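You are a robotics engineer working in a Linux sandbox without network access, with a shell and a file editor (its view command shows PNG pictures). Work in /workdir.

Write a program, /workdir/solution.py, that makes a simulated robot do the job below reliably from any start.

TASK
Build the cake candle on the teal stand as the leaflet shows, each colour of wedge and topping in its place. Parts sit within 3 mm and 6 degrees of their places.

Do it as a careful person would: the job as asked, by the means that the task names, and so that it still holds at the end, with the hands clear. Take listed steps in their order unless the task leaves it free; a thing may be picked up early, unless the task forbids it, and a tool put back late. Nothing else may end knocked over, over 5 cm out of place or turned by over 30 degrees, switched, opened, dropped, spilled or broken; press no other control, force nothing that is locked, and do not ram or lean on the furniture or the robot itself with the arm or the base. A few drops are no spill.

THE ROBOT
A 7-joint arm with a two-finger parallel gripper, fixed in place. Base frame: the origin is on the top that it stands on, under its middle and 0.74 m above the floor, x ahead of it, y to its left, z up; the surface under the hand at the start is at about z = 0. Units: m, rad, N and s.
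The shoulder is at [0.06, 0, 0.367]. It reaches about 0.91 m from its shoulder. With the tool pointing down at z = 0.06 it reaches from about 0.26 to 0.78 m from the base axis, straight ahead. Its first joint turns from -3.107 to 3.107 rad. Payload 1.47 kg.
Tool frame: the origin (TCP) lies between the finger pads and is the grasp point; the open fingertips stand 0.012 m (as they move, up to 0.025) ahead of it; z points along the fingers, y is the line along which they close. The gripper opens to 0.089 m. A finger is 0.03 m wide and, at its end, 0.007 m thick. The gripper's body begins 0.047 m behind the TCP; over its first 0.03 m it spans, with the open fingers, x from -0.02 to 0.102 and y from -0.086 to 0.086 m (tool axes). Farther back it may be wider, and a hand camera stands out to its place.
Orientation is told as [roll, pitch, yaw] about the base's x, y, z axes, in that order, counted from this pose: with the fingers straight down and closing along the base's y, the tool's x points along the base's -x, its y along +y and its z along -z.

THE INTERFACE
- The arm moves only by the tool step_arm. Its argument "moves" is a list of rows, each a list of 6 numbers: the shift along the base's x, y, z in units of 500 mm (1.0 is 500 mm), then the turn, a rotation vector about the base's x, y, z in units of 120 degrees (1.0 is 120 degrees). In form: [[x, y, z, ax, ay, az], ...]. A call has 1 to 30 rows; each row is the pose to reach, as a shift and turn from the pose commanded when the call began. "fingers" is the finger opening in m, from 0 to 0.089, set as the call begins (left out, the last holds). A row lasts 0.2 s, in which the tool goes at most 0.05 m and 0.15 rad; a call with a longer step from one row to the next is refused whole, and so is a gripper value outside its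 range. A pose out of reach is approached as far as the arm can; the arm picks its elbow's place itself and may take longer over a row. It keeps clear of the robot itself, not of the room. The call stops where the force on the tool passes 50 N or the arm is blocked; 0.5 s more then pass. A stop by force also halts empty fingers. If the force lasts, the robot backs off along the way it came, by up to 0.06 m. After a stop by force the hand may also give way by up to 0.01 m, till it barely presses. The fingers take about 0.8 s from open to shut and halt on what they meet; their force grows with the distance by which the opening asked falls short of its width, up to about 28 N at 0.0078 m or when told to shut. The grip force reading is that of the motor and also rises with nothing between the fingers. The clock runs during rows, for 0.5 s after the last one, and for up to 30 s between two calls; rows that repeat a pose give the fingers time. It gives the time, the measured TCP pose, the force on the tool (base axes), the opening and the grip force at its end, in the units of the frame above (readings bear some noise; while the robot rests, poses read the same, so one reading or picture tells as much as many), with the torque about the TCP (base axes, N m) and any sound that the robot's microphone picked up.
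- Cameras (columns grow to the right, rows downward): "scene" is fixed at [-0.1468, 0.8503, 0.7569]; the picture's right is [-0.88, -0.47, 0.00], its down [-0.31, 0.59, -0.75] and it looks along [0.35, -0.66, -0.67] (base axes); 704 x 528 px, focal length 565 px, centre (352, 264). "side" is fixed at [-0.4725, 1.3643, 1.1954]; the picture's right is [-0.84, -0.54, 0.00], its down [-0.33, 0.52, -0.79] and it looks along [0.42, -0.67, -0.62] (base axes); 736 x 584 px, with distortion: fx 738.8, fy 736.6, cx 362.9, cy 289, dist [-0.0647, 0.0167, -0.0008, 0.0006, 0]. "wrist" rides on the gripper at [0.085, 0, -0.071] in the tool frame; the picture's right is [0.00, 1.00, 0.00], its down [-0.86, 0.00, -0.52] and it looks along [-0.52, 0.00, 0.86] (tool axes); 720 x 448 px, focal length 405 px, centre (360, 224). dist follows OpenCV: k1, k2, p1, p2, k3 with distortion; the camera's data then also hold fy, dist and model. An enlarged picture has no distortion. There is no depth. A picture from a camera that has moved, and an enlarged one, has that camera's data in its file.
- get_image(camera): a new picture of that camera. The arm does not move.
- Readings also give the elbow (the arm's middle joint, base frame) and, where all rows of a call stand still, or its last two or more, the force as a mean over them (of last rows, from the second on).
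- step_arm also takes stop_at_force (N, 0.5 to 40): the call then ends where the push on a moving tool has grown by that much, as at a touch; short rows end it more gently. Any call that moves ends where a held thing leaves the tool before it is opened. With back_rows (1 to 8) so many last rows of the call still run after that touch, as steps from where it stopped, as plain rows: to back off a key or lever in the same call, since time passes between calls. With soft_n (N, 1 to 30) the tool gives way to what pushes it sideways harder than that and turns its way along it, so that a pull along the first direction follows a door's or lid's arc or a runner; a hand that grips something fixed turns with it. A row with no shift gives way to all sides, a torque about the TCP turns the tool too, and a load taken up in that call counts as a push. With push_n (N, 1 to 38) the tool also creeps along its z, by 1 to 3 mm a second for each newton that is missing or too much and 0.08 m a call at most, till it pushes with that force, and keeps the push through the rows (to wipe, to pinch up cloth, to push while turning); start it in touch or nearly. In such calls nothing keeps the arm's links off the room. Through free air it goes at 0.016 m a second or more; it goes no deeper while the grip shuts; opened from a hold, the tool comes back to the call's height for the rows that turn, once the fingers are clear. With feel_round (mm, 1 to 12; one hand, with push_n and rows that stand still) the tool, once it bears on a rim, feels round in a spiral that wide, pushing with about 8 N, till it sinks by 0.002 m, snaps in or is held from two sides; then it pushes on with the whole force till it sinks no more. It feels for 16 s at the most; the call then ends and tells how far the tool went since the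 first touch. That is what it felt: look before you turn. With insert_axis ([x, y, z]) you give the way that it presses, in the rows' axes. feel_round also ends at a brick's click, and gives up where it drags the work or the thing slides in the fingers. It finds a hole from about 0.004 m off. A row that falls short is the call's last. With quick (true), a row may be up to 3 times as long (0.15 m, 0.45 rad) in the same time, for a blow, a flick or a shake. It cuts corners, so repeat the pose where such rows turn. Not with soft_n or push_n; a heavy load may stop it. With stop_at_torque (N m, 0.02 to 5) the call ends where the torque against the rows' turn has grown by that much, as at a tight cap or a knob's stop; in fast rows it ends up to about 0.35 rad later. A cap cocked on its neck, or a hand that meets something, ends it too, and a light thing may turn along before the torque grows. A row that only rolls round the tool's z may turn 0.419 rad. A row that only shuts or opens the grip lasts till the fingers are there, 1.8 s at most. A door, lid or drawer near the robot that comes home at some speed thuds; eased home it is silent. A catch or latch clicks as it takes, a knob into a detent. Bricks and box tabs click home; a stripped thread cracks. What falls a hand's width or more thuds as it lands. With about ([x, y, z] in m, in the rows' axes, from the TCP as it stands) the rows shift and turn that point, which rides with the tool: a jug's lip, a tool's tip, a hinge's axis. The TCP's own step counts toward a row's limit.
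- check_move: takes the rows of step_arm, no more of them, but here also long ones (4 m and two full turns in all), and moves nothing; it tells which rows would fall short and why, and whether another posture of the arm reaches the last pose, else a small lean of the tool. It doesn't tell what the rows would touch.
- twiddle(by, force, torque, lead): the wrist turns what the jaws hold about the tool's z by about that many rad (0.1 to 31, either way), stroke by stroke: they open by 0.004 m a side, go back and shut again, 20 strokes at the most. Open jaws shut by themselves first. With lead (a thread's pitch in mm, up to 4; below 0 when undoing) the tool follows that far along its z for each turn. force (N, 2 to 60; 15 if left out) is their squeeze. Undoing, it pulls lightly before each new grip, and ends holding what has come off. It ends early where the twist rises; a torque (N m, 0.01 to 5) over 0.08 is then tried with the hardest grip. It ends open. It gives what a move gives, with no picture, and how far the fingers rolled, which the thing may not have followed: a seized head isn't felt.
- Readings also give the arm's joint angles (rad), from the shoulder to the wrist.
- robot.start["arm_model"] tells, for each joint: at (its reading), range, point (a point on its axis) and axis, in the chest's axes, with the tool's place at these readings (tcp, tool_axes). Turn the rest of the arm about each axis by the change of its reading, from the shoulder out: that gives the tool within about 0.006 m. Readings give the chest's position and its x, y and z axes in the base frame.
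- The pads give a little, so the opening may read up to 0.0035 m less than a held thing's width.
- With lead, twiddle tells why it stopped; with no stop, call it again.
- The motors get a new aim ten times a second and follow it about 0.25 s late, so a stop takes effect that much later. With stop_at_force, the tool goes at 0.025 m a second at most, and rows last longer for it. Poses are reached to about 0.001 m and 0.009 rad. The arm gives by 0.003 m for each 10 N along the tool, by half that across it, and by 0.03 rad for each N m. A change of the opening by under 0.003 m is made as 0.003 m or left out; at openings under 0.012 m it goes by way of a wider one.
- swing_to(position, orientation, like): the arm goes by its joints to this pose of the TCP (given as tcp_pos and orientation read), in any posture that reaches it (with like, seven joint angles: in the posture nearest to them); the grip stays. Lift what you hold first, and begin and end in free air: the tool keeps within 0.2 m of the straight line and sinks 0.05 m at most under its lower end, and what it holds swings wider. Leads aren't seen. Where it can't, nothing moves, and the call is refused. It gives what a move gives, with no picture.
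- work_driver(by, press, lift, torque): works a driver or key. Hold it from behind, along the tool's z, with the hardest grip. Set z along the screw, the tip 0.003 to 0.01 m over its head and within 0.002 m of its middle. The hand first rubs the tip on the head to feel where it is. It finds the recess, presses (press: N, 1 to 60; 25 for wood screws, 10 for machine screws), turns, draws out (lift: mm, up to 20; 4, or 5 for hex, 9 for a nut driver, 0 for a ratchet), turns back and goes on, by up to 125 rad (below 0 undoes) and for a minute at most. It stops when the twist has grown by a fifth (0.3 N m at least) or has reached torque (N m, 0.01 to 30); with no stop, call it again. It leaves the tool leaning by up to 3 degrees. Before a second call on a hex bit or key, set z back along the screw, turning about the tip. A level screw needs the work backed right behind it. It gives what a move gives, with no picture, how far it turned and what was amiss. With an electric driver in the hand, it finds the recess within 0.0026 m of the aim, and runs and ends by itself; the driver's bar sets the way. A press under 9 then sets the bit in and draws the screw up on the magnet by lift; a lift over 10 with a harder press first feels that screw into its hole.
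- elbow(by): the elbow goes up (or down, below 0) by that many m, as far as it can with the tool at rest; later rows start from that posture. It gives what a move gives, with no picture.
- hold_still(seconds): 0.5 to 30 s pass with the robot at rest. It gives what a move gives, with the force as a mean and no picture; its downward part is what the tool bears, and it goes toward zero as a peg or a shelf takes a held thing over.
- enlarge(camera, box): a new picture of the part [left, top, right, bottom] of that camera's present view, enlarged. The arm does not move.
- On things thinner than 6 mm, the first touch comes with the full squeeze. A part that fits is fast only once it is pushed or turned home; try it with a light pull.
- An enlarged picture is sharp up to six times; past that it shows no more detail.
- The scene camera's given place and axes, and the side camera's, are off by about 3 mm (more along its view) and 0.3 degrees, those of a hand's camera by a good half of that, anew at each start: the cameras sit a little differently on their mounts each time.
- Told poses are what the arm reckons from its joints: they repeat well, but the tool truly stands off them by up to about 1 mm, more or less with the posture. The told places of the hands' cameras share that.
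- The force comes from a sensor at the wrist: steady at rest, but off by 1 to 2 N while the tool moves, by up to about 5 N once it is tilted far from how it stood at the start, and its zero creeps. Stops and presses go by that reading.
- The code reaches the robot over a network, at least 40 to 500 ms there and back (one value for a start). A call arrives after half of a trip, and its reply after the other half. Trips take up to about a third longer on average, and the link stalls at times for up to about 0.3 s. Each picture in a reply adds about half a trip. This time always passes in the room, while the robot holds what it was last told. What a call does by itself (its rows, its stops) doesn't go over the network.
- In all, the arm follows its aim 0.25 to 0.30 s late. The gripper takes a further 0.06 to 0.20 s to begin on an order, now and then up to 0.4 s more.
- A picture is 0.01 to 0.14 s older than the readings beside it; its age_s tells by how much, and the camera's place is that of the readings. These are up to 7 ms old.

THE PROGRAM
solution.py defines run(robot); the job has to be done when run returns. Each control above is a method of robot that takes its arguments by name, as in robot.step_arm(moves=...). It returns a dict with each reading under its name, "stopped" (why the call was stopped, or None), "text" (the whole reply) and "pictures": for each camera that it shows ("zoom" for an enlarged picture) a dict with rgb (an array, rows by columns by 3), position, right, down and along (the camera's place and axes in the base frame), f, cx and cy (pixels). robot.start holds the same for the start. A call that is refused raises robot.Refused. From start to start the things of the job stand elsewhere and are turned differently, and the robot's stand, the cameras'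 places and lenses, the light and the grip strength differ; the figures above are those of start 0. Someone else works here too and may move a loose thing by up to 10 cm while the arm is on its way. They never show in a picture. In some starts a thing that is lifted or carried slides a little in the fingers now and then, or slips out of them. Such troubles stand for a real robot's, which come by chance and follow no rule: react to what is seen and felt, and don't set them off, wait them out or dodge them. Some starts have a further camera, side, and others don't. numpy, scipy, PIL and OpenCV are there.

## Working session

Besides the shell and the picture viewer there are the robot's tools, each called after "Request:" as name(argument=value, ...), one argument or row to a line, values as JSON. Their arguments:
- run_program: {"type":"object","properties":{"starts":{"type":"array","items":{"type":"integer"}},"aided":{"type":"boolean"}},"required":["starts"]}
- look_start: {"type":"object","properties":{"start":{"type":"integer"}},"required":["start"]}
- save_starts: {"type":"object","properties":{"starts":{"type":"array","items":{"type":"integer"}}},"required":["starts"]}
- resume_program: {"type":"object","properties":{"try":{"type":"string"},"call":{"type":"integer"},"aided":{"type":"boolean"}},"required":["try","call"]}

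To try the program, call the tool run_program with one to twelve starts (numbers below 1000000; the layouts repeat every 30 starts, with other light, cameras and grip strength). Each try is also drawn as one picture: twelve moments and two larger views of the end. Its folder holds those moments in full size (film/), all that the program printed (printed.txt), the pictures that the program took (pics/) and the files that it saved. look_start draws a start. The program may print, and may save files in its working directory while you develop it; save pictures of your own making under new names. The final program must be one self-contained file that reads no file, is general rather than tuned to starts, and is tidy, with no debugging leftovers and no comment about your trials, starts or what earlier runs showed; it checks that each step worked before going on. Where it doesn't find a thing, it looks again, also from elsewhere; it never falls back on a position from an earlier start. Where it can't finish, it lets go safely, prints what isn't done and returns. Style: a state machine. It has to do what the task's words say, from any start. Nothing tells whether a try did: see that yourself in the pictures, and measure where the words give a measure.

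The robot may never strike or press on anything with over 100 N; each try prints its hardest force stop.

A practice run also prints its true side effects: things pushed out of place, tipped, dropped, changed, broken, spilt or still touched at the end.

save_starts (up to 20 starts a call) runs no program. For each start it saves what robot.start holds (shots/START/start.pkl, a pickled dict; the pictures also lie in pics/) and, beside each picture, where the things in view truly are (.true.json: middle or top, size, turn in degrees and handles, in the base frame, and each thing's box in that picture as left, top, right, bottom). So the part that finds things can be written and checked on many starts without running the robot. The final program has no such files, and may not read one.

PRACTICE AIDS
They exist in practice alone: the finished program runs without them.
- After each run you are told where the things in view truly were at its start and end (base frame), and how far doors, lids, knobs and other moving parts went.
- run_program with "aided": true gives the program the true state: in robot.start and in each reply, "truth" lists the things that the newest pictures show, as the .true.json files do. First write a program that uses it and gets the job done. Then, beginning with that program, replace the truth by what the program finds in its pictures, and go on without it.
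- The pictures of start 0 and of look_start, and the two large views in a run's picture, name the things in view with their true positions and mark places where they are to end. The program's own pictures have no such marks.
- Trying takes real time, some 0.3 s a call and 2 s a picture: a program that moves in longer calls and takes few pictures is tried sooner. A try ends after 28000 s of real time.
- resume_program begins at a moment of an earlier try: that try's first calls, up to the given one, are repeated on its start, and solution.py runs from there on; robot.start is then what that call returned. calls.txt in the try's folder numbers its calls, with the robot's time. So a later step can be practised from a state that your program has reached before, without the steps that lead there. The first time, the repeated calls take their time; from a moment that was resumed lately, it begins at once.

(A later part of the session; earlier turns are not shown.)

```bash
cd /workdir; cat src/m4_find.py
```

```text
# ---------------------------------------------------------------- finding things

ON_TABLE = freedom((5 * MM * EX, 5 * MM * EY), (0.1 * EZ,))
UNEVEN = freedom((MM * EZ,), (0.12 * EX, 0.12 * EY))
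ANY_WAY = freedom(4 * MM * np.eye(3), 0.12 * np.eye(3))
BARE = ("wood", "rack")
BASE_AXIS = np.array([0.06, 0, 0])
REACH = 0.93
GRAZING = 17 * DEG      # a line of sight flatter than this tells little


def colour_share(views, points, colours):
    """In how many views each point has one of the colours, and in how many it is in sight."""
    hits = sights = 0
    for view in views:
        pixels = view.project(points)
        shown = view.shows(pixels)
        hits, sights = hits + shown * view.pick(view.mask(*colours), pixels), sights + shown
    return hits.astype(int), sights


def best_views(views, point, count=4):
    showing = [view for view in views if view.shows(view.project(point))]
    return sorted(showing, key=lambda view: norm(view.eye - point))[:count]


def spots(kind, views, known, base, fallen):
    """Middles of patches of a kind's colour and about its size, on the table or on a base,
    apart from known things."""
    painted = np.vstack(kind.painted)
    height, half = painted[:, 2].mean(), np.ptp(painted[:, :2], axis=0).min() / 2
    if base:
        height, known = height + base.deck, [t for t in known if t.kind.colour == kind.colour]
    found = []
    for view in views:
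        mask = view.mask(kind.colour) & ~view.paint(known, 1)
        if fallen and kind.family == "wedge":
            mask = cv2.morphologyEx(mask, cv2.MORPH_CLOSE, np.ones((13, 13)))
        contours = cv2.findContours(mask, cv2.RETR_EXTERNAL, cv2.CHAIN_APPROX_SIMPLE)[0]
        cv2.drawContours(mask, contours, -1, 1, -1)
        inner = cv2.GaussianBlur(cv2.distanceTransform(mask, cv2.DIST_L2, 5), (0, 0), 1.5)
        rows, columns = np.nonzero((inner >= cv2.dilate(inner, np.ones((9, 9)))) & (inner > 1.5))
        points = view.on_level(np.c_[columns, rows], height)
        size = (inner[rows, columns] + 1) * view.depth(points) / view.focal / half
        within = base.covers(points, 8 * MM) if base else norm(points - BASE_AXIS) < REACH
        within &= unit(view.eye - points)[:, 2] > np.sin(GRAZING)
        found += [(abs(s - 1), p) for s, p in zip(size[within], points[within]) if 0.4 < s < 1.5]
    kept = []
    for _, point in sorted(found, key=lambda entry: entry[0]):
        if all(norm(point - other) > 0.7 * half for other in kept):
            kept.append(point)
    return kept


def base_under(things, point):
    """The highest of the things on which something at a point may lie; None for the table."""
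    return max((t for t in things if t.deck and t.deck < point[2] and t.covers(point, 3 * MM)),
               key=lambda thing: thing.deck, default=None)


def rest_frames(kind, spot, base):
    """The ways a thing may stand or lie at a spot, on the table or on a base."""
    yaws = np.arange(0, 360 / kind.turns, 10) * DEG if kind.turns else [0]
    rotations = [turn(yaw * EZ) for yaw in yaws]
    if kind.family == "topping":
        rotations += [turn(yaw * EZ) @ turn(rest) for rest in kind.rests for yaw in circle(20)]
    frames = [kind.resting(spot, rotation, base.deck if base else 0) for rotation in rotations]
    for socket in base.sockets if base and kind.waist else ():
        if norm((socket - spot)[:2]) < 22 * MM:
            frames = [kind.nested(socket, np.eye(3)), *frames] + [
                kind.nested(socket, turn(yaw * EZ) @ turn(tilt))
                for tilt in tilts(47, 70, 95, 120) for yaw in circle(12)] + [
                kind.nested(socket, turn(180 * DEG * EY))]
    return frames


def in_line(things, spot, views):
    """The things that are near enough to the lines of sight to hide what is at a spot."""
    rays = unit(np.array([view.eye for view in views]) - spot)
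    return [t for t in things if norm(np.cross(rays, t.middle - spot)).min() < t.kind.radius + 0.09]


class Silhouette:
    """How well a wedge or a candle near a spot, turned any way, covers its colours in views."""

    def __init__(self, kind, spot, views, others):
        self.kind, self.views, self.spot = kind, views, spot
        heights = kind.facets[0][:, 2] / MM
        self.layers = np.searchsorted(WEDGE_STRIPES, heights) % 2 * (kind.family == "wedge")
        self.maps = []
        for view in views:
            rays = unit(view.rays(grid(*(np.arange(0, size, 4) + 1.5 for size in view.size[::-1]))
                                  [:, ::-1]))
            hidden = view.hides(others, view.eye + rays * (norm(view.eye - spot) - 10 * MM))
            blind = cv2.resize(hidden.reshape(view.size[::-1] // 4).astype(np.uint8), view.size)
            blind |= view.shielded | view.paint([t for t in others if t.kind is kind], 1)
            body = view.mask(kind.colour, *SPONGE.get(kind.colour, ())) * 2.0 - 1
            body[view.mask("rack") & view.paint([t for t in others if t.kind is RACK], 2) > 0] = -1
            body[(body < 0) & (view.rgb[..., 1] < 0.5 * np.median(view.rgb[..., 1]))] = 0
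            image = np.dstack([body, 0.4 * view.mask("white") - 0.7 * body - 0.3])
            image[blind > 0] = 0
            image[[0, -1]] = image[:, [0, -1]] = 0
            self.maps.append(cv2.GaussianBlur(image, (0, 0), 1.0))

    def scores(self, frames):
        """About 1 for a frame that covers just the right colours, less for any other."""
        points, normals = self.kind.facets
        places, total = place(frames, points), 0
        for view, image in zip(self.views, self.maps):
            eyes = place(np.linalg.inv(frames), view.eye)
            areas = (np.maximum(eyes @ normals.T - np.sum(points * normals, 1), 0)
                     / view.depth(places) ** 3 * view.depth(self.spot) ** 2)
            values = view.pick(image, view.project(places))[:, np.arange(len(points)), self.layers]
            total += (areas * values).sum(1)
        return 4 * total / len(self.views) + np.minimum(places[..., 2].min(1) + MM, 0) / (30 * MM)

    def climb(self, frames, motions):
        """The best frame that comes of trying ever smaller random motions on the best so far."""
        random, scores = np.random.default_rng(0), self.scores(frames)
        for size in np.geomspace(2, 0.15, 14):
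            best = np.argsort(-scores)[:30]
            trials = frames[random.choice(best, 130)]
            steps = random.normal(0, size, (len(trials), motions.shape[1])) @ motions.T
            middles = place(trials, self.kind.middle) + steps[:, :3]
            trials[:, :3, :3] = turn(steps[:, 3:]) @ trials[:, :3, :3]
            trials[:, :3, 3] = middles - trials[:, :3, :3] @ self.kind.middle
            frames = np.concatenate([frames[best], trials])
            scores = np.r_[scores[best], self.scores(trials)]
        return frames[scores.argmax()]

    def at_rest(self, rest, height):
        """The best frame in which it lies in one of its rests on a level."""
        view, kind = self.views[0], self.kind
        rise = Thing(kind, kind.resting(self.spot, turn(rest), height)).middle[2]
        spot = view.on_level(view.project(self.spot), rise)
        frames = [kind.resting(spot, turn(yaw * EZ) @ turn(rest), height) for yaw in circle(30)]
        return self.climb(np.concatenate([shifted(frames, shift) for shift in square(0.012, 0.006)]),
                          ON_TABLE)

    def glaze(self, frame):
        """From 1 where the glaze of a wedge shows at the top of a frame, to -1 at its foot."""
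        points, normals = self.kind.facets
        heights, contrasts = points[:, 2] / MM, [0]
        for view in self.views:
            pixels = view.project(place(frame, points))
            seen = view.shows(pixels) & (np.abs(normals[:, 2]) < 0.1) & (
                unit(normals) @ frame[:3, :3].T @ unit(view.eye - self.spot) > 0.3)
            colours = view.pick(view.rgb, pixels) + 1.0
            richness = 1 - colours.min(1) / colours.max(1)
            bands = [richness[seen & (np.abs(heights - middle) < 4)] for middle in (35, 5)]
            if min(map(len, bands)) > 3:
                contrasts.append(np.median(bands[0]) - np.median(bands[1]))
        return np.clip(RICHER_GLAZE.get(self.kind.colour, 0) * sum(contrasts) / 0.06, -1, 1)


def tumbled_fits(kind, spot, views, others, base, guess):
    """Merits and fits of a wedge or a candle that may lie or lean any way near a spot."""
    silhouette = Silhouette(kind, spot, views, others)
    height = base.deck if base else 0
    flat = np.array([silhouette.at_rest(rest, height) for rest in (np.zeros(3), *kind.rests)])
    flat = flat[np.argsort(-silhouette.scores(flat))]
    flip = twist(np.eye(4), kind.middle, np.r_[0, 0, 0, np.pi * EX])
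    flat = [*flat[:4], *(f @ flip for f in flat[:2] if abs(f[2, 2]) < 0.5)]
    leaning = [silhouette.climb(frame[None], ANY_WAY) for frame in (*flat[:3], guess)]
    fits = []
    for frames, motions, favour in ((flat, ON_TABLE, 0.06),
                                    ([guess, *leaning, *(leaning @ flip)], ANY_WAY, 0)):
        for thing in (Thing(kind, frame) for frame in frames):
            quality = refine([thing], views, others, motions)
            fits.append(((quality + silhouette.scores(thing.frame[None])[0]) / 2 + favour
                         + 0.1 * silhouette.glaze(thing.frame), thing))
    return fits


def locate(kind, spot, views, others, reach, base=None, guess=None, fallen=False):
    """The thing near a spot that fits the views best, above all the first; its score, and its
    lead over the best that lies otherwise.  Without a guess, it is sought less thoroughly."""
    others = in_line(others, spot, views)
    frames = ([] if guess is None else [guess]) + rest_frames(kind, spot, base)
    shifts = square(reach, reach / 6)
    scores = np.array([agreement(*match(kind, frame, views, others, shifts)) for frame in frames])
    favours = np.zeros(len(frames))
    favours[0] = 0.1 * (guess is not None and base is not None and tilt_of(guess) < 10 * DEG)
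    tried, fits = [], []
    for k in np.argsort(-scores.max(1) - favours, kind="stable"):
        thing = Thing(kind, shifted(frames[k], shifts[scores[k] > scores[k].max() - 0.02].mean(0)))
        if not all(thing.differs(other) for other in tried):
            continue
        tried.append(Thing(kind, thing.frame))
        motions = ON_TABLE
        if base and (kind.family == "wedge" or not thing.upright):
            motions = np.hstack([ON_TABLE, UNEVEN * (0.4 if thing.upright else 1)])
        quality = refine([thing], views, others, motions)
        if base and tilt_of(thing.frame) < 3.5 * DEG and kind.family == "wedge":
            thing.frame = kind.resting(thing.middle, tipped(thing.frame[:3, :3], 0), base.deck)
            refine([thing], views, others, ON_TABLE)
        sights, close = match(kind, thing.frame, views, others, square(1.2 * MM, 0.4 * MM), 1.1 * MM)
        fits.append(((quality + agreement(sights.max(0), close.max(0))) / 2 + favours[k], thing))
        if len(fits) == (1 if guess is None or kind.family != "topping" else 8):
            break
    D("merit", fits[0][0]) if kind.lines is not None else 0  #D
    if kind.facets and (fallen or guess is not None and fits[0][0] < 0.55):
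        fits = tumbled_fits(kind, spot, views, others, base, fits[0][1].frame)
    merit, best = max(fits, key=lambda fit: fit[0])
    lead = min((merit - other for other, thing in fits if thing.differs(best)), default=1)
    return best, agreement(*match(kind, best.frame, views, others))[0], lead


def stands_on_table(kind, spot, views):
    """Whether there is bare table round a spot, as there isn't round a printed figure."""
    ring = spot * (1, 1, 0) + np.array([(kind.radius + 12 * MM) * heading(a) for a in circle(24)])
    hits, sights = colour_share(views, ring, BARE)
    return hits.sum() > 0.3 * sights.sum()


def find(kind, views, known, bases=()):
    """Things of a kind apart from known ones, the likeliest first.  Where bases are given,
    they may have fallen, and lie on those as well as on the table."""
    found = []
    for base in (None, *bases):
        for spot in spots(kind, views, known, base, bool(bases)):
            near = best_views(views, spot)
            if not near or not (base or stands_on_table(kind, spot, views)) or any(
                    norm(thing.middle - spot) < kind.radius / 2 for _, thing in found):
                continue
            thing, score, _ = locate(kind, spot, near, known, max(10 * MM, kind.radius / 3), base,
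                                     fallen=bool(bases))
            if score > 0.5 and not any(other.holds(thing.middle) for other in known):
                found.append((score - 0.15 * bool(base), thing))
    kept = []
    for _, thing in sorted(found, key=lambda entry: -entry[0]):
        if all(norm(np.cross(unit(thing.middle - views[0].eye), other.middle - thing.middle))
               > 0.6 * kind.radius for other in kept):
            kept.append(thing)
    return kept


def find_leaflet(views, stand):
    """The leaflet behind the stand: paper along its margins, bare table before its foot."""
    left, top_left, right, top_right = LEAFLET_FACE

    def best(frames, inset):
        rise = inset * unit(top_left - left)
        paper = np.vstack([np.linspace(left + inset * EX, right - inset * EX, 12) + rise,
                           np.linspace(left, top_left, 13)[1:9] + inset * EX,
                           np.linspace(right, top_right, 13)[1:9] - inset * EX])
        table = np.vstack([np.linspace(left, right, 9) - inset * EY] + [
            foot + grid(way * np.array([inset, 0.035]), [0.002, 0.02], [0])
            for way, foot in ((-1, left), (1, right))]) * (1, 1, 0)
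        shares = []
        for points, colours in ((paper, ("white",)), (table, BARE)):
            hits, sights = colour_share(views, place(frames, points), colours)
            shares.append(np.where(sights > 0, hits / np.maximum(sights, 1), 0.5).mean(1))
        scores = shares[0] * shares[1]
        return frames[scores.argmax()], scores.max()

    turned = np.array([flat_pose(*stand.middle[:2], 0, yaw) for yaw in circle(90)])
    shifts = np.array([pose(s) for s in grid(span(0.14, 0.02), np.arange(0.1, 0.34, 0.012), [0])])
    frame = best((turned[:, None] @ shifts).reshape(-1, 4, 4), 12 * MM)[0]
    frame, score = best(frame @ np.array([flat_pose(x, y, 0, yaw) for x, y, yaw in grid(
        span(0.027, 0.003), span(0.021, 0.003), span(4 * DEG, DEG))]), 5 * MM)
    if score < 0.7:
        return None
    leaflet = Thing(LEAFLET, frame)
    refine([leaflet], views, (), ON_TABLE)
    D("leaflet", score)  #D
    return leaflet


def find_rack(views, known):
    """The wooden bar that lies among the parts, by its row of dark holes."""
    pitch, height = RACK_HOLES[1, 0] - RACK_HOLES[0, 0], RACK_HOLES[0, 2] - 2 * MM
    frames, darks = [], []
    for view in views:
        light = np.log(cv2.GaussianBlur(view.rgb[..., 1], (0, 0), 0.8).astype(np.float32) + 4)
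        dark = cv2.morphologyEx(light, cv2.MORPH_BLACKHAT, np.ones((15, 15))) > 0.3
        _, patches, sizes, pixels = cv2.connectedComponentsWithStats(dark.astype(np.uint8))
        dots = view.on_level(pixels, height)
        widths = sizes[:, 2:4] * view.depth(dots)[:, None] / view.focal
        round_ = (widths.min(1) > 4 * MM) & (widths.max(1) < 16 * MM)
        darks.append(cv2.dilate(round_[patches].astype(np.uint8), np.ones((3, 3))))
        for first, second in itertools.combinations(dots[round_], 2):
            steps = round(norm(second - first) / pitch)
            if 2 <= steps <= 5 and abs(norm(second - first) - steps * pitch) < 3 * MM:
                frames += [flat_pose(*first[:2], 0, bearing(second - first)) @ pose(-x * EX)
                           for x in RACK_HOLES[:6 - steps, 0]]
    if not frames:
        return None
    holes = place(np.array(frames), RACK_HOLES - 2 * MM * EZ)
    hits = sights = 0
    for view, dark in zip(views, darks):
        pixels = view.project(holes)
        hits += view.shows(pixels) * view.pick(dark, pixels)
        sights += view.shows(pixels)
    scores = ((hits + 0.06) / (sights + 0.3)).mean(1) * (hits > 0).mean(1)
    if scores.max() < 0.5:
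        return None
    rack = Thing(RACK, frames[scores.argmax()])
    refine([rack], best_views(views, rack.middle), known, ON_TABLE / 4)
    return rack


def rib_bearing(stand, views):
    """The direction of one of the stand's six ribs, which show as dark lines."""
    angles = circle(720)
    polar = grid(angles, np.arange(32, 68) * MM)
    points = stand.frame[:3, 3] + np.c_[polar[:, 1] * np.cos(polar[:, 0]),
                                        polar[:, 1] * np.sin(polar[:, 0]),
                                        np.full(len(polar), STAND_FLOOR + MM)]
    wave = 0
    for view in views:
        pixels = view.project(points)
        light = np.log(view.pick(view.rgb, pixels)[:, 1] + 4.0).reshape(len(angles), -1)
        whole = view.shows(pixels).reshape(len(angles), -1).all(1)
        light = np.median(light, 1)
        dark = np.maximum(ndimage.median_filter(light, 41, mode="wrap") - light, 0) * whole
        sixths = (dark.reshape(6, -1) * np.exp(6j * angles[:120])).sum(1)
        pairs = unit(np.c_[sixths.real, sixths.imag]) @ (1, 1j) * np.sqrt(
            np.minimum(abs(sixths), np.roll(abs(sixths), 3)))
        wave += pairs.sum() / view.depth(stand.middle) ** 2
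    return np.angle(wave) / 6


class Clutter:
    """The table, and the space over it that looks taken up by things outside the kit."""

    def __init__(self):
        ticks = span(0.96, 12 * MM)
        self.shape = (len(ticks), len(ticks))
        self.cells = grid(ticks, ticks, [0])
        heights = np.r_[20:140:12, 140:300:20] * MM
        self.points = self.cells[:, None] + heights[:, None] * EZ
        self.hits, self.sights = np.zeros((2, len(self.cells)))
        self.taken, self.clear = np.zeros((2, *self.points.shape[:2]), bool)
        self.bare = np.zeros((0, 3))
        self.sides = np.array([[0, 0, 1.0]])

    def over_table(self, points, margin):
        return outside(self.sides, points) < -margin

    def find_table(self, view, things):
        hits, sights = colour_share([view], self.cells, ("wood",))
        self.hits += hits
        self.sights += sights * (view.pick(view.paint(things, 2), view.project(self.cells)) == 0)
        patches, count = ndimage.label(ndimage.binary_opening(
            (self.hits > 0.6 * self.sights).reshape(self.shape), np.ones((4, 4))))
        if count:
            sizes = np.bincount(patches.ravel())
            sizes[0] = 0
            self.bare = self.cells[sizes[patches.ravel()] > 0.2 * sizes.max()]
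            self.sides = footprint(self.bare)

    def carve(self, view, low, tall):
        """Take in a view, given the known things that one can and can't see over."""
        blind = view.paint(tall, 6) | view.shielded
        strange = 1 - (view.paint(low, 5) | view.mask("wood") | blind)
        strange = cv2.dilate(cv2.morphologyEx(strange, cv2.MORPH_OPEN, np.ones((7, 7))),
                             np.ones((7, 7)))
        rows, levels = np.nonzero(~self.clear & self.over_table(self.cells, 0)[:, None])
        pixels = view.project(self.points[rows, levels])
        seen = view.frames(pixels) & (view.depth(self.points[rows, levels]) > 0.06)
        odd = view.pick(strange, pixels) > 0
        self.clear[rows, levels] = seen & ~odd & (view.pick(blind, pixels) == 0)
        rows, levels, pixels = rows[seen & odd], levels[seen & odd], pixels[seen & odd]
        self.taken[rows, levels] |= self.over_table(view.on_level(pixels, 0), 0.015)

    def foreign(self, things):
        """Points that fill the clutter, which stands on the table and not on known things."""
        filled = self.taken & ~self.clear
        filled[:, 3:] = False
        for level in range(1, filled.shape[1]):
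            filled[:, level] |= filled[:, level - 1] & ~self.clear[:, level]
        points = self.points[filled]
        points = points[self.over_table(points, 0.015)]
        for thing in things:
            points = points[outside(footprint(place(thing.frame, thing.kind.corners)), points)
                            > 15 * MM]
        return points
```

```bash
cd /workdir; cat src/m5_plan.py
```

```text
# ---------------------------------------------------------------- keeping clear

MAST = np.array([-0.1, 0.17])
ROOMY = 15 * MM
TIGHTEST = 0.3 * MM
RAISED_POSTURE = np.array([0, -0.25, 0, 2.05, 0, 1.35, 0])

# Balls that fill one finger, from the middle of its tip's inner edge, and the hand's body,
# from the TCP: places in millimetres and a radius.  The body's have a margin built in.
FINGER_BALLS = (
    (np.vstack([grid(span(12, 4), [3.7], [-4.3, -8]),
                grid([-12, 12], [3.7], np.arange(-12, -37, -4))]), 3.7),
    (grid([-3, 3], [7.3], np.arange(-15, -40, -6)), 6.5))
BODY_BALLS = (
    (np.vstack([grid([4], [-30, -10, 10, 30], [-69]), [(92, 0, -82), (62, 0, -100)],
                grid([-36], [-12, 12], [-96])]), 25),
    (grid([0], [-17, 17], [-100, -125, -150]), 41),
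    (grid([0], [0], [-175, -205, -235]), 55))


def hand_balls(openings):
    """Groups of balls that fill the hand at each opening, in the tool's frame."""
    openings = np.asarray(openings, float)[:, None, None]
    pad = openings / 2 * EY + fingertip(openings) * EZ
    knuckle = (42 * MM + 0.36 * openings) * EY - (38 * MM + 0.08 * openings) * EZ
    heel = pad + 9 * MM * EY - 42 * MM * EZ
    links = np.concatenate([heel, (2 * heel + knuckle) / 3, (heel + 2 * knuckle) / 3, knuckle,
                            knuckle - 16 * MM * EZ, knuckle - 32 * MM * EZ], 1)
    one_side = [(pad + places * MM, radius * MM) for places, radius in FINGER_BALLS]
    groups = [(np.concatenate([places, places * (1, -1, 1)], 1), radius)
              for places, radius in one_side + [(links, 13 * MM)]]
    return groups + [(places * MM, radius * MM) for places, radius in BODY_BALLS]


class Obstacles:
    """How much room the hand, the arm and a carried part have among the things."""

    def __init__(self, kinematics, things, foreign, sides, floor, shunned):
        """The hand has to stay within the sides of a footprint and over a floor."""
        self.kinematics, self.things, self.shunned = kinematics, things, shunned
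        self.sides, self.floor = sides, floor
        self.tree = KDTree(np.vstack([place(t.frame, t.kind.cloud) for t in things] + [foreign]),
                           balanced_tree=False, compact_nodes=False)

    def gaps(self, centres, radius):
        gaps = self.tree.query(centres, eps=0.02, distance_upper_bound=radius + ROOMY)[0] - radius
        lowest = centres[..., 2].min(-1) - radius - self.floor
        return np.minimum.reduce([gaps.min(-1), lowest + np.clip(lowest - MM, -MM, 3 * MM),
                                  -outside(self.sides, centres).max(-1) - radius,
                                  np.full(len(centres), ROOMY)])

    def hand_room(self, tools, openings):
        return np.min([self.gaps(tools[:, None, :3, 3] + places @ np.swapaxes(
            tools[:, :3, :3], 1, 2), radius) for places, radius in hand_balls(
                np.broadcast_to(openings, len(tools)))], 0)

    def arm_room(self, joints):
        points = self.kinematics.forward(joints)[1]
        shares = np.linspace(0, 1, 7)[:, None]
        upper, forearm = (points[:, None, k] * (1 - shares) + points[:, None, k + 2] * shares
                          for k in (1, 3))
        return np.minimum(self.gaps(np.concatenate([forearm, points[:, None, 6]], 1), 70 * MM),
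                          norm(upper[..., :2] - MAST).min(1) - 105 * MM)

    def visit(self, tools, ways, openings):
        """Room for going straight from the end of each way to its pose, at the narrow and
        the wide opening there; and the postures at the ways' ends."""
        room = self.hand_room(tools, openings[0])
        for tool in self.shunned:
            room[(norm(tools[:, :3, 3] - tool[:3, 3]) < 20 * MM)
                 & (np.sum(tools[:, :3, :3] * tool[:3, :3], (1, 2)) > 2.9)] = -1
        joints = np.zeros((len(tools), 7))
        for share in (0, 0.1, 0.25, 0.45, 0.7, 1):
            fit = np.flatnonzero(room > TIGHTEST)
            if not len(fit):
                break
            poses = shifted(tools[fit], share * ways[fit])
            room[fit] = np.minimum(room[fit], self.hand_room(poses, openings[1][fit]))
            if share in (0, 1):
                joints[fit], good = self.kinematics.solve(poses, joints[fit] if share else None)
                room[fit] = np.where(good, np.minimum(room[fit], self.arm_room(joints[fit])), -1)
        return room, joints

    def posture_room(self, joints, opening, load):
        """The room in postures, with the points of a load in the tool's frame, if there is one."""
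        tools = self.kinematics.forward(joints)[0]
        room = np.minimum(self.hand_room(tools, opening), self.arm_room(joints))
        return room if load is None else np.minimum(room, self.gaps(place(tools, load), 0))

    def swing_is_clear(self, start, end, opening, load):
        """Whether the arm can go by its joints between two postures."""
        joints = np.linspace(start, end, int(np.abs(end - start).max() / 0.03) + 5)
        room = self.posture_room(joints, opening, load)
        places = self.kinematics.forward(joints)[0][:, :3, 3]
        needed = np.minimum(room[0] + 0.03 * norm(places - places[0]),
                            room[-1] + 0.03 * norm(places - places[-1])) - 3 * MM
        sinks = places[:, 2].min() < min(places[0, 2], places[-1, 2]) - 0.04
        return not sinks and np.all(room >= np.minimum(needed, 12 * MM))

    def retreats(self, joints, opening, load):
        """Ways, by postures, that take the hand farther and farther up and away from one."""
        tool = self.kinematics.forward(joints[None])[0][0]
        inward = unit(BASE_AXIS - tool[:3, 3] * (1, 1, 0))
        straight = pose(tool[:3, 3] + 0.1 * (EZ + inward), tipped(tool[:3, :3], np.pi))
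        stops, good = self.kinematics.solve(np.array([
            shifted(tool, 0.05 * EZ), shifted(tool, 0.12 * EZ), shifted(tool, 0.08 * (EZ + inward)),
            straight]), [joints] * 4)
        firsts = [[]] + [[stop] for stop in stops[good]]
        ways = list(firsts)
        for share in (0.3, 0.6, 1):
            for first in firsts[:1] + firsts[2:]:
                last = [joints, *first][-1]
                ways.append([*first, last + share * (RAISED_POSTURE - last) * (0, 1, 1, 1, 1, 1, 0)])
        least = min(self.posture_room(joints[None], opening, load)[0], 12 * MM) - 2 * MM
        return [way for way in ways
                if not way or self.posture_room(np.array(way), opening, load).min() > least]

    def route(self, start, end, opening, load):
        """Postures by which the arm gets to a posture, rising no more than it must."""
        @functools.cache
        def clear(first, second):
            return self.swing_is_clear(np.array(first), np.array(second), opening, load)

        ways = itertools.product(*(enumerate(self.retreats(joints, opening, load))
                                   for joints in (start, end)))
        for (_, out), (_, back) in sorted(ways, key=lambda way: way[0][0] + way[1][0]):
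            legs = list(itertools.pairwise([start, *out, *back[::-1], end]))
            if all(clear(tuple(a), tuple(b)) for a, b in legs):
                return [stop for a, b in legs for stop in np.linspace(
                    a, b, int(np.max(np.abs(b - a) / (1.1, 1, 1, 1, 1.6, 1.6, 7))) + 2)[1:]]
        return None


def crowding(room):
    """The cost of working with so little room."""
    return np.where(room > TIGHTEST, (np.maximum(6 * MM - room, 0) / (3 * MM)) ** 2, np.inf)


def effort(joints, present):
    """The cost of a posture: far to go, or near the ends of the wrist's range."""
    return (0.1 * norm(joints - present) + 0.3 * np.maximum(np.abs(joints[:, 4]) - 1.2, 0)
            + 2 * np.maximum(np.abs(joints[:, 6]) - 2.6, 0))


# ---------------------------------------------------------------- planning a transfer

PICK_HOVER = 65 * MM
RELEASE_GAP = 9 * MM


@dataclass
class Goal:
    """Where a part may rest, in the frame of a base; from how high above it is brought there,
    at what cost, and how far it drops when it is let go."""
    base: Thing
    seat: np.ndarray
    hover: float
    cost: float = 0.0
    drop: float = 0.0

    @property
    def frame(self):
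        return shifted(self.base.frame @ self.seat, self.drop * EZ)


@dataclass
class Transfer:
    """How to take a part: the tool's frame in the part's, and the way out from there."""
    grasp: np.ndarray
    width: float
    opening: float
    way: np.ndarray
    goal: Goal
    cost: float


def level_axes(part):
    """Level directions through half a turn, in a part's frame."""
    return [heading(yaw_of(part.frame) + a) @ part.frame[:3, :3] for a in circle(24)[:12]]


def pinches(part):
    """Where two flat pads hold a part just as it lies: middle and axis in its frame, width
    and cost."""
    kind, up = part.kind, part.frame[2, :3]
    if kind.family == "wedge":
        found = [((0.25, 0, 30), EX, 48, 0), ((0.25, 0, 35.5), EX, 48, 0.7)]
        for side in (1, -1):
            found.append(((2.2, -8 * side, 28), heading(119.5 * side * DEG), 57.4, 1))
        if not part.upright:
            found = [((0.25, 0, 20), EX, 48, 0), ((16.1, 0, 20), EY, 65.8, 1)] + [
                ((5, 0, 20) + rise * up, EZ, 40, rise / 20) for rise in (0, 10, 20)]
    elif kind.family == "flower":
        found = [((0, 0, 7), heading(a), 35, 0) for a in circle(12)[:6]]
    else:
        height, width = kind.waist or (60 if part.upright else 40, 42)
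        axes = level_axes(part) if part.upright else [unit(np.cross(up, EZ))]
        if kind.name == "blueberry" and not part.upright:
            axes = [turn(a * up) @ axes[0] for a in span(75 * DEG, 15 * DEG)]
        found = [((0, 0, height), axis, width, 2 * abs(axis[2])) for axis in axes]
    return [(np.array(middle) * MM, axis, width * MM, cost)
            for middle, axis, width, cost in found if abs(axis @ up) < 0.55]


def rough_pinches(part):
    """Like pinches, but anywhere that friction holds the part, which may turn a little."""
    points, up = part.kind.cloud, part.frame[2, :3]
    found = []
    for axis in level_axes(part):
        along = points @ axis
        sides = points[along > along.max() - 0.5 * MM], points[along < along.min() + 0.5 * MM]
        first, second = (side.mean(0) for side in sides)
        skew = np.arccos(min(unit(first - second) @ axis, 1))
        middle = (first + second) / 2
        middle += max(min((side @ up).max() for side in sides) - 10 * MM - middle @ up, 0) * up
        if skew < 22 * DEG and np.ptp(along) < 70 * MM:
            found.append((middle, axis, np.ptp(along), (skew / (12 * DEG)) ** 2))
    return found


def grasps(part, rough):
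    """Ways to hold a part: tool frames in the part's frame, widths and costs."""
    depths = {"wedge": ((10, 0), (4.5, 0.6)), "candle": ((10, 0),), "flower": ((4, 0),),
              "topping": ((7.5, 0), (6, 0.2), (4.5, 0.9))}[part.kind.family]
    leans = np.array([0, 10, 20, 32, 45, 60] + rough * [5, 15, 26, 38]) * DEG
    options = [(way * lean, across * MM, depth * MM,
                cost + (lean / (30 * DEG)) ** 2 + 0.6 * (across / 6) ** 2)
               for lean in leans for way in ((1, -1) if lean else (1,))
               for across in [0, -5, 5, -10, 10] + rough * [-11.5, 11.5] for depth, cost in depths]
    lean, across, depth, costs = np.array(options).T
    cloud, found = part.kind.cloud, []
    for (middle, line, width, cost), way in itertools.product(
            pinches(part) + (rough_pinches(part) if rough else []), (1, -1)):
        axis = way * line
        down = unit(np.cross(axis, np.cross(axis, part.frame[2, :3])))
        frames = np.tile(np.eye(4), (len(options), 1, 1))
        frames[:, :3, :3] = np.c_[np.cross(axis, down), axis, down] @ turn(lean[:, None] * EY)
        frames[:, :3, 3] = (middle - across[:, None] * frames[:, :3, 0]
                            - (fingertip(width) - depth)[:, None] * frames[:, :3, 2])
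        corners = place(np.linalg.inv(frames), part.kind.corners)
        on_pad = (np.abs(corners[..., 0]) < 16 * MM) & (corners[..., 2] < fingertip(width))
        fits = ~np.any(on_pad & (np.abs(corners[..., 1]) > width / 2 + MM)
                       | (corners[..., 2] < -42 * MM), 1)
        for side in (axis, -axis) if rough else ():
            contacts = place(np.linalg.inv(frames),
                             cloud[(cloud - middle) @ side > width / 2 - 0.8 * MM])
            fits &= np.any((np.abs(contacts[..., 0]) < 10.5 * MM)
                           & (contacts[..., 2] < fingertip(width) - 3 * MM), 1)
        for roll in (0, 9, -9) if rough and not part.kind.waist else (0,):
            rolled = twist(np.eye(4), middle, np.r_[abs(roll) * 0.6 * MM * down,
                                                    roll * DEG * np.cross(axis, down)])
            found.append((rolled @ frames[fits], np.full(fits.sum(), width),
                          costs[fits] + cost + abs(roll) / 4))
    return [np.concatenate(column) for column in zip(*found)] if found else [np.zeros(0)] * 3


def distinct(rows):
    """The first of each group of like rows, and each row's group."""
    _, firsts, groups = np.unique(np.round(rows, 4) + 0.0, axis=0, return_index=True,
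                                  return_inverse=True)
    return firsts, groups.ravel()


def pick_costs(obstacles, part, tools, widths, present, rough):
    """For tool poses on a part: the cost, opening and way out of the best visit."""
    count = len(tools)
    best = (np.full(count, np.inf), np.zeros(count), np.zeros((count, 3)))
    corners = place(part.frame, part.kind.corners)
    overhangs = [t for t in obstacles.things if t.kind.family in ("stand", "robot")
                 and KDTree(t.kind.cloud[::5, :2]).query(
                     place(np.linalg.inv(t.frame), part.middle)[:2])[0] < 0.08]
    exits = [(np.tile(EZ, (count, 1)), 0)]
    if part.level < 3 * MM:
        exits.append((-tools[:, :3, 2], 0.5))
        exits += [(unit(0.5 * EZ + way * np.cross(tools[:, :3, 1], EZ)), 1)
                  for way in (1, -1) if rough]
    for (directions, exit_cost), (gap, gap_cost) in itertools.product(exits, ((16, 0), (7, 1))):
        rows = np.flatnonzero(best[0] > exit_cost + gap_cost + 0.5)
        if not len(rows):
            continue
        ways, openings = PICK_HOVER * directions[rows], widths[rows] + gap * MM
        room, joints = obstacles.visit(tools[rows], ways, (widths[rows], openings))
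        costs = exit_cost + gap_cost + crowding(room) + effort(joints, present)
        firsts, groups = distinct(ways)
        swept = corners + np.multiply.outer(ways[firsts], (0.12, 0.2, 0.3, 0.45, 0.7, 1)
                                            ).swapaxes(1, 2)[:, :, None]
        caught = np.any([t.holds(swept).any((1, 2)) for t in overhangs]
                        + [np.zeros(len(firsts), bool)], 0)
        better = (costs < best[0][rows]) & ~caught[groups]
        for column, values in zip(best, (costs, openings, ways)):
            column[rows[better]] = values[better]
    return best


def set_down_costs(obstacles, tools, hovers, widths, known):
    """The cost of visiting tool poses at goals; `known` keeps the ones worked out so far."""
    keys = [row.tobytes() for row in np.round(
        np.c_[tools[:, :3].reshape(-1, 12), hovers, widths], 4) + 0.0]
    rows = np.array(list({key: k for k, key in enumerate(keys) if key not in known}.values()))
    if len(rows):
        room, joints = obstacles.visit(tools[rows], hovers[rows, None] * EZ,
                                       (widths[rows], widths[rows] + RELEASE_GAP))
        known.update(zip([keys[k] for k in rows], crowding(room) + effort(joints, joints)))
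    return np.array([known[key] for key in keys])


def lean_costs(frames, goals):
    """For each grasp and goal: the goal's cost and that of the tool's lean there."""
    ups = np.array([goal.frame[2, :3] for goal in goals])
    leans = np.arccos(np.clip(-frames[:, :3, 2] @ ups.T, -1, 1))
    return np.where(leans < 88 * DEG, (leans / (45 * DEG)) ** 2 + [g.cost for g in goals], np.inf)


def best_goal(obstacles, grasp, width, goals):
    """The cheapest goal for a part that is already held, or None."""
    costs = lean_costs(grasp[None], goals)[0] + set_down_costs(
        obstacles, np.array([goal.frame for goal in goals]) @ grasp,
        np.array([goal.hover for goal in goals]), np.full(len(goals), width), {})
    return goals[costs.argmin()] if np.isfinite(costs).any() else None


def plan_transfer(obstacles, part, goals, present, rough=False):
    """The cheapest way to take a part and set it down at one of the goals, or None."""
    frames, widths, costs = grasps(part, rough)
    if not len(frames) or not goals:
        return None
    goal_frames = np.array([goal.frame for goal in goals])
    hovers = np.array([goal.hover for goal in goals])
    floors = costs[:, None] + lean_costs(frames, goals)
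    order = np.argsort(floors.min(1), kind="stable")[:np.isfinite(floors.min(1)).sum()]
    best, least, known = None, np.inf, {}
    for rows in (order[chunk] for chunk in chunks(len(order), 120)):
        if 1.5 * floors[rows[0]].min() + 0.8 > least:
            break
        picks, *visits = pick_costs(obstacles, part, part.frame @ frames[rows], widths[rows],
                                    present, rough)
        sums = floors[rows] + picks[:, None]
        pairs = np.argsort(sums, None)[:min(np.isfinite(sums).sum(), 3000)]
        for chunk in chunks(len(pairs), 300):
            pick, goal = np.unravel_index(pairs[chunk], sums.shape)
            if sums[pick[0], goal[0]] + 0.3 > least:
                break
            totals = sums[pick, goal] + set_down_costs(
                obstacles, goal_frames[goal] @ frames[rows[pick]], hovers[goal],
                widths[rows[pick]], known)
            k = totals.argmin()
            if totals[k] < least:
                least = totals[k]
                best = Transfer(frames[rows[pick[k]]], widths[rows[pick[k]]],
                                *(column[pick[k]] for column in visits), goals[goal[k]], least)
    return best


def camera_tools(targets, directions, distance, rolls=12):
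    """Tool poses that show each target above the fingers, from each direction."""
    tools = []
    for target, direction in itertools.product(targets, directions):
        across = unit(np.cross(direction, EX + 0.01 * EY))
        camera = pose(target + distance * direction,
                      np.c_[across, np.cross(across, direction), -direction])
        tools += [camera @ pose(rotation=turn(roll * EZ) @ turn(-7 * DEG * EX))
                  for roll in circle(rolls)]
    return np.array(tools) @ np.linalg.inv(CAMERA)


def coverage(tools, points, things):
    """For each tool pose and point: how well its camera shows the point, from 0 to 1."""
    cameras = tools @ CAMERA
    right, down, depth = np.moveaxis(place(np.linalg.inv(cameras), points), -1, 0)
    firsts, groups = distinct(cameras[:, :3, 3])
    hidden = np.array([screened(eye, things, points) for eye in cameras[firsts, :3, 3]])
    inside = (np.abs(right) < 0.8 * depth) & (down > -0.5 * depth) & (down < 0.35 * depth)
    return (inside & ~hidden[groups]) / (1 + (np.hypot(depth, right) / 0.7) ** 6)


def leaning(lean, bearings):
    """Directions that lean so far from straight up."""
    return [np.cos(lean) * EZ + np.sin(lean) * heading(b) for b in bearings]
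```

```bash
cd /workdir; cat src/m6_scene.py
```

```text
# ---------------------------------------------------------------- what is where

HOVERS = {"wedge": 60 * MM, "candle": 60 * MM, "topping": 45 * MM, "flower": 45 * MM}
# Shifts and turns from its slot: within which a part counts as being there, as being in
# its place, and as sitting so well that it isn't worth setting down again.
NEAR_SLOT = (8 * MM, 30 * DEG)
TOLERANCE = (2.8 * MM, 5.5 * DEG)
WELL_PLACED = {"wedge": (1.3 * MM, 2.5 * DEG), "candle": (1.1 * MM, 2.5 * DEG),
               "topping": (2.3 * MM, 5.5 * DEG), "flower": (1.8 * MM, 3.5 * DEG)}
VIEW_TO_VIEW = freedom((1.2 * MM * EX, 1.2 * MM * EY, 0.5 * MM * EZ))
NUDGED = freedom((0.7 * MM * EX, 0.7 * MM * EY), (0.015 * EZ,))
NEARBY = [np.zeros(6)] + [np.r_[2.2 * MM * heading(a), 0, 0, 0] for a in circle(6)]
PLAY = 0.6 * MM
CUP_TILT = 68 * DEG     # a topping so tilted lies with its belly in a hole and its peg beside it


@dataclass(eq=False)
class Part(Thing):
    """A part of the kit, with the views that show it where it is now."""
    views: list = field(default_factory=list)
    tries: int = 0
    looks: int = 0
    fallen: bool = False    # whether it has dropped since it was last taken
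    lead: float = 0.0       # how much better it fits the views than if it lay otherwise

    def remember(self, view):
        """Keep the nearest views, one from each direction."""
        kept = []
        for other in best_views([view] + self.views, self.middle, 9):
            if all(self.parallax(other, each) > 15 * DEG for each in kept):
                kept.append(other)
        self.views = kept[:4]

    def parallax(self, first, second):
        return np.arccos(min(unit(first.eye - self.middle) @ unit(second.eye - self.middle), 1))

    def close_views(self):
        return [view for view in self.views if norm(view.eye - self.middle) < 0.26]

    def side_on(self, view):
        ray = unit(view.eye - self.middle)
        return ray[2] < np.cos(35 * DEG) and abs(ray @ self.frame[:3, 2]) < 0.6

    @property
    def sure(self):
        """Whether it has been seen well enough to tell how it lies."""
        if self.upright and self.level < 3 * MM and not self.fallen and not self.kind.waist:
            return True
        views = self.close_views()
        return (any(self.parallax(*pair) > 35 * DEG for pair in itertools.combinations(views, 2))
                and self.lead > 0.08 and (self.upright or any(map(self.side_on, views))))


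@dataclass(eq=False)
class Slot:
    """A place in the cake: on the stand, or on the part in the slot that carries it."""
    step: int
    kind: Kind
    frame: np.ndarray
    carrier: "Slot" = None
    part: Part = None
    done: bool = False
    tries: int = 0
    fills: int = 0


def leaflet_slots():
    """The cake as the leaflet shows it, with the stand's -y towards the reader."""
    slots = []
    sectors = 2 * [("pink", "strawberry"), ("brown", "cream swirl"), ("yellow", "blueberry")]
    for k, (colour, topping) in enumerate(sectors):
        frame = flat_pose(0, 0, STAND_FLOOR, (60 * k - 90) * DEG) @ pose(WEDGE_RADIUS * EX)
        wedge = Slot(2 + k // 3, KINDS[colour + " wedge"], frame)
        slots += [wedge, Slot(5, KINDS[topping], pose(WEDGE_HOLE - PEG_LENGTH * EZ), wedge)]
    candle = Slot(4, KINDS["candle"], pose(STAND_FLOOR * EZ))
    return slots + [candle, Slot(6, KINDS["flower"], pose(CANDLE_SEAT * EZ), candle)]


class Scene:
    """What the robot believes to be where."""

    def __init__(self):
        self.robot = Thing(ROBOT, np.eye(4))
        self.stand = self.leaflet = self.rack = None
        self.parts = []
        self.missing = []       # parts that have gone from where they were last seen
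        self.mistakes = []      # things that weren't there at a second look
        self.slots = leaflet_slots()
        self.clutter = Clutter()
        cells = square(0.88, 0.04) + BASE_AXIS + 10 * MM * EZ
        self.cells = cells[(norm(cells - BASE_AXIS) < 0.9) & (cells[:, 0] > -0.15)]
        self.sightings = np.zeros(len(self.cells))

    def fixtures(self):
        return [t for t in (self.robot, self.leaflet, self.stand, self.rack) if t]

    def things(self, *without):
        return [t for t in self.fixtures() + self.parts if t not in without]

    def around(self, view, *things):
        return in_line(self.things(*things), things[0].middle, [view])

    def seated(self, family=None):
        return [s.part for s in self.slots if s.part and family in (None, s.kind.family)]

    def loose(self, kind=None):
        return [p for p in self.parts if p not in self.seated() and kind in (None, p.kind)]

    def lacking(self, kind):
        return kind.count - sum(part.kind is kind for part in self.parts)

    def on_cake(self, thing):
        return thing.middle[2] > 20 * MM and self.stand.covers(thing.middle, 0)

    def bounds(self, visited):
        """The sides within which there is no wall: round the table as far as it has been seen
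        and where the hand has been, open towards the reader."""
        sides = footprint(np.vstack([self.clutter.bare, ROBOT.corners, visited]))
        if not self.leaflet:
            return sides
        back, foot = self.leaflet.frame[:2, 1], self.leaflet.frame[:2, 3]
        return np.vstack([sides[sides[:, :2] @ back > -0.8],
                          np.r_[back, -back @ foot - WALL_BEHIND_LEAFLET]])

    # -- the slots

    def base(self, slot):
        return slot.carrier.part if slot.carrier else self.stand

    def due(self, slot):
        """The frame in which the leaflet shows a slot's part."""
        return (self.due(slot.carrier) if slot.carrier else self.stand.frame) @ slot.frame

    def misfit(self, slot, part):
        """How far a part is shifted and turned from a slot."""
        due = part.kind.twin(self.due(slot), part.frame)
        return np.array([norm(part.middle - place(due, part.kind.middle)),
                         angle_between(due, part.frame)])

    def settle(self):
        """Work out which part is in which slot, and whether it sits well enough there."""
        for slot in self.slots:
            slot.part = next((part for part in self.parts if part.kind is slot.kind
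                              and self.base(slot) and all(self.misfit(slot, part) < NEAR_SLOT)), None)
            if slot.part:
                slot.part.frame = slot.kind.twin(slot.part.frame, self.due(slot))
            limits = TOLERANCE if slot.done or slot.fills > 2 else WELL_PLACED[slot.kind.family]
            was = slot.done  #D
            slot.done = bool(slot.part) and all(self.misfit(slot, slot.part) < limits)
            if slot.part and not (was and slot.done): D("misfit", slot.done, self.misfit(slot, slot.part) / (MM, DEG), slot.part)  #D

    def unseat(self, part):
        for slot in self.slots:
            if slot.part is part:
                slot.part, slot.done = None, False

    # -- taking in pictures

    def map_table(self, view):
        self.clutter.find_table(view, self.things())
        self.sightings += coverage(view.tool[None], self.cells, self.fixtures())[0]

    def carve(self, views):
        tall = [t for t in (self.robot, self.leaflet) if t]
        for view in views:
            self.clutter.carve(view, self.things(*tall), tall)

    def find_fixtures(self, views):
        if not self.stand:
            self.stand = next(iter(find(STAND, views, [self.robot])), None)
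        if self.stand:
            self.leaflet = find_leaflet(views, self.stand) or self.leaflet

    def discover(self, views, held=None):
        """Look in views for the things whose places aren't known."""
        self.rack = self.rack or find_rack(views, self.things())
        for kind in (kind for kind in KINDS.values() if self.lacking(kind)):
            lost = [part for part in self.missing if part.kind is kind]
            bases = [thing for thing in self.things(held) if lost and thing.deck]
            for thing in self.strays(kind, views, bases)[:self.lacking(kind)]:
                part = Part(kind, thing.frame, best_views(views, thing.middle))
                if lost:
                    self.missing.remove(lost[0])
                    part.fallen = lost.pop(0).fallen
                self.parts.append(part)
                D("found", part)  #D

    def strays(self, kind, views, bases=()):
        """Things of a kind that show in views and aren't known yet, the likeliest first."""
        return [thing for thing in find(kind, views, self.things(), bases)
                if self.clutter.over_table(thing.middle, -0.04) and not self.is_decoy(thing)
                and not self.leaflet.covers(thing.middle, 7 * MM)]

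    def is_decoy(self, thing):
        """Whether something at a thing's place has more than once been mistaken for its like."""
        return sum(other.kind is thing.kind and norm(other.middle - thing.middle) < 0.06
                   for other in self.mistakes) > 1

    def presence(self, thing, view):
        """True or False where a view tells whether a thing is still in its place, else None."""
        ray = view.eye - thing.middle
        if (view.depth(thing.middle) > 0.6 or unit(ray)[2] < np.sin(GRAZING)
                or not view.frames(view.project(thing.middle), -60)):
            return None
        doubt = 1.5 * MM + 0.008 * ray @ ray / ray[2]
        sights, scores = match(thing.kind, thing.frame, [view], self.around(view, thing),
                               square(doubt, doubt / 3))
        best = np.argmax(sights * scores)
        if sights[best, 0] > 0.3 and scores[best, 0] > 0.55:
            return True
        return False if sights.min() > 0.6 and scores.max() < 0.3 else None

    def observe(self, view, held=None):
        """Keep up with loose parts that have been moved, and with the clutter."""
        for part in (part for part in self.loose() if part is not held):
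            there = self.presence(part, view)
            if there:
                part.remember(view)
            elif there is None:
                self.follow(part, view)
            else:
                D("gone", part)  #D
                self.relocate(part, view)
        self.map_table(view)
        self.discover([view], held)
        self.carve([view])

    def follow(self, part, view):
        """Move a part that is out of sight to where a stray one like it shows close by."""
        if self.lacking(part.kind) or view.depth(part.middle) > 0.4:
            return
        for thing in self.strays(part.kind, [view])[:1]:
            if norm(thing.middle - part.middle) < 0.11:
                D("moved", part, thing)  #D
                part.frame, part.views, part.looks = thing.frame, [view], 0

    def forget(self, part):
        """Give up a part's place."""
        self.unseat(part)
        self.parts.remove(part)
        self.missing.append(Part(part.kind, part.frame, fallen=part.fallen))
        if not part.fallen or part.views:
            self.mistakes.append(part)

    def relocate(self, part, view):
        """Fit a part anew with a view; tells whether it is still there."""
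        if self.on_cake(part):
            self.fit_cake(view, part)
        others = self.things(part)
        part.remember(view)
        earlier = part.close_views() if len(part.close_views()) > 1 else part.views
        fits = []
        for views in ([view, *(v for v in earlier if v is not view)], [view]):
            thing, score, lead = locate(part.kind, part.middle, views, others, 9 * MM,
                                        base_under(others, part.middle), part.frame,
                                        part.fallen or part.kind.tumbled(part.frame))
            here = agreement(*match(part.kind, thing.frame, [view], others))[0]
            D("relocate", len(views), round(score, 2), round(here, 2), round(lead, 2), thing)  #D
            if score > 0.42 and here > 0.25:
                fits.append((here + 0.25 * (len(views) > 1), thing.frame, views, lead))
            if len(views) == 1 or here > 0.7:
                break
        if not fits:
            self.forget(part)
            return False
        _, frame, part.views, part.lead = max(fits, key=lambda fit: fit[0])
        part.frame = part.kind.twin(frame, part.frame)
        return True

    def move_stand(self, frame):
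        """Move the stand and all that is on it."""
        motion = frame @ np.linalg.inv(self.stand.frame)
        for thing in [self.stand] + self.seated():
            thing.frame = motion @ thing.frame

    def fit_cake(self, view, without=None):
        """Fit the stand with its wedges as they show from where the hand is now; tells
        whether they are still there, or None where the view shows too little of them."""
        self.move_stand(shifted(self.stand.frame, -self.stand.frame[2, 3] * EZ))
        body = [self.stand] + [part for part in self.seated("wedge") if part is not without]
        copies = [Thing(thing.kind, thing.frame) for thing in body]
        quality = refine_best(copies, [view], self.around(view, *body), VIEW_TO_VIEW, NEARBY)
        D("cake", round(quality, 2), (copies[0].middle - self.stand.middle) / MM, copies[0])  #D
        if quality > 0.35 and self.presence(copies[0], view) is not False:
            self.move_stand(copies[0].frame)
            return True
        return False if any(self.presence(thing, view) is False for thing in body) else None

    def fit_base(self, base, view):
        """Fit a thing that a part is to be set down on; tells whether it is still there."""
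        if base is self.rack:
            motions = np.hstack([VIEW_TO_VIEW, freedom(turns=(0.01 * EZ,))])
            base.frame = shifted(base.frame, -base.frame[2, 3] * EZ)
            quality = refine_best([base], [view], self.around(view, base), motions, NEARBY)
            D("rack", round(quality, 2), base)  #D
            return quality > 0.25
        if base is self.robot:
            return True
        there = self.fit_cake(view)
        if not there:
            return there is None
        if base is not self.stand:
            refine([base], [view], self.around(view, base), NUDGED)
        return self.presence(base, view) is not False

    def review(self, view):
        """Fit the stand and then each part in the cake; tells whether the stand is there."""
        there = self.fit_cake(view)
        if not there:
            return there is None
        refine([self.stand], [view], self.around(view, self.stand), NUDGED[:, :2])
        for part in self.seated():
            there = self.presence(part, view)
            if there:
                refine([part], [view], self.around(view, part), NUDGED)
                part.remember(view)
            elif there is False:
                D("stirred", part)  #D
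                part.views, part.looks = [], 0
                self.relocate(part, view)
        return True

    def refind_stand(self, view):
        """Find the stand and its turn near its last place; tells whether it is there."""
        if self.seated("wedge") and self.fit_cake(view):
            return self.review(view)
        frame, score = best_match(STAND, [self.stand.frame], [view], self.seated(),
                                  square(0.12, 3 * MM), slack=2.5 * MM)
        D("refind", round(score, 2), (frame - self.stand.frame)[:3, 3] / MM)  #D
        if score < 0.4:
            return False
        self.move_stand(frame)
        if self.seated("wedge"):
            frames = [self.stand.frame @ flat_pose(0, 0, 0, a) for a in span(80 * DEG, DEG)]
            scores = np.array([sum(agreement(*match(
                wedge.kind, frame @ np.linalg.inv(self.stand.frame) @ wedge.frame, [view]))[0]
                for wedge in self.seated("wedge")) for frame in frames])
            self.move_stand(frames[int(np.median(np.flatnonzero(scores > scores.max() - 0.05)))])
            return self.review(view)
        there = bool(self.fit_cake(view))
        facing = yaw_of(self.leaflet.frame)
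        yaw = facing + wrap(rib_bearing(self.stand, [view]) - facing, 60 * DEG)
        self.stand.frame = flat_pose(*self.stand.frame[:3, 3], yaw)
        return there

    # -- where a part can go

    def slot_goals(self, slot):
        """Goals in a slot, as near to the leaflet's place as the play of a peg or wick allows."""
        base = self.base(slot)
        offset = (np.linalg.inv(base.frame) @ self.due(slot) - slot.frame)[:3, 3] * (1, 1, 0)
        seat = shifted(slot.frame, unit(offset) * min(norm(offset), PLAY))
        drops = (0, 2 * MM, 4 * MM) if slot.kind.waist else (0,)
        return [Goal(base, seat @ flat_pose(0, 0, 0, spin), HOVERS[slot.kind.family],
                     drop / (1.2 * MM), drop)
                for spin in circle(slot.kind.turns or 24) for drop in drops]

    def free_spots(self, part, count=6):
        """Spots of bare table with much room round them, within easy reach, and their costs."""
        cells = self.clutter.bare[self.clutter.over_table(self.clutter.bare, 0.08)]
        others = self.things(part)
        filled = np.vstack([place(t.frame, t.kind.cloud[::4]) for t in others]
                           + [self.clutter.foreign(self.things())])
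        room = KDTree(filled[:, :2]).query(cells[:, :2])[0]
        behind = (cells - self.leaflet.frame[:3, 3]) @ self.leaflet.frame[:3, 1]
        merit = (np.minimum(room, 0.12) - 0.05 * norm(cells - self.stand.middle)
                 - 0.5 * np.maximum(np.abs(norm(cells - BASE_AXIS) - 0.47) - 0.1, 0))
        merit[(room < part.kind.radius + 15 * MM) | (behind > 0)] = -np.inf
        spots = []
        while len(spots) < count and np.isfinite(merit).any():
            spots.append((cells[merit.argmax()], 30 * (0.12 - merit.max())))
            merit[norm(cells - spots[-1][0]) < 0.07] = -np.inf
        return spots

    def table_goals(self, part, rotation, cost=0.0):
        """Goals on free table for a part that is turned so, with any yaw."""
        return [Goal(self.robot, part.kind.resting(spot, turn(yaw * EZ) @ rotation),
                     HOVERS[part.kind.family], cost + crowded)
                for spot, crowded in self.free_spots(part) for yaw in circle(12)]

    def rack_goals(self, part, rotation, cost, drops):
        """Goals in the rack's free holes for a topping that is turned so, with any yaw."""
        free = [hole for hole, mouth in zip(RACK_HOLES, self.rack.sockets) if all(
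            norm(other.middle - mouth) > other.kind.radius + 20 * MM
            for other in self.parts if other is not part)]
        return [Goal(self.rack, part.kind.nested(hole, turn(yaw * EZ) @ rotation),
                     HOVERS["topping"], cost + drop / (1.2 * MM), drop)
                for hole in free for yaw in circle(12) for drop in drops]

    def righting_goals(self, part):
        """Goals short of the cake at which a part is nearer to standing than it is now."""
        kind, rotation, goals = part.kind, part.frame[:3, :3], []
        worst = kind.fall(rotation) - 20 * DEG
        for laid in kind.laid(rotation)[bool(kind.waist):]:
            if kind.fall(laid) < worst:
                goals += self.table_goals(part, laid, 1 + (kind.fall(laid) / (36 * DEG)) ** 2)
        if self.rack and kind.waist and worst > 0:
            goals += self.rack_goals(part, tipped(rotation, 0), 0, (0, 2 * MM, 4 * MM))
            if worst > CUP_TILT:
                goals += self.rack_goals(part, tipped(rotation, CUP_TILT), 5, (0,))
        return goals
```

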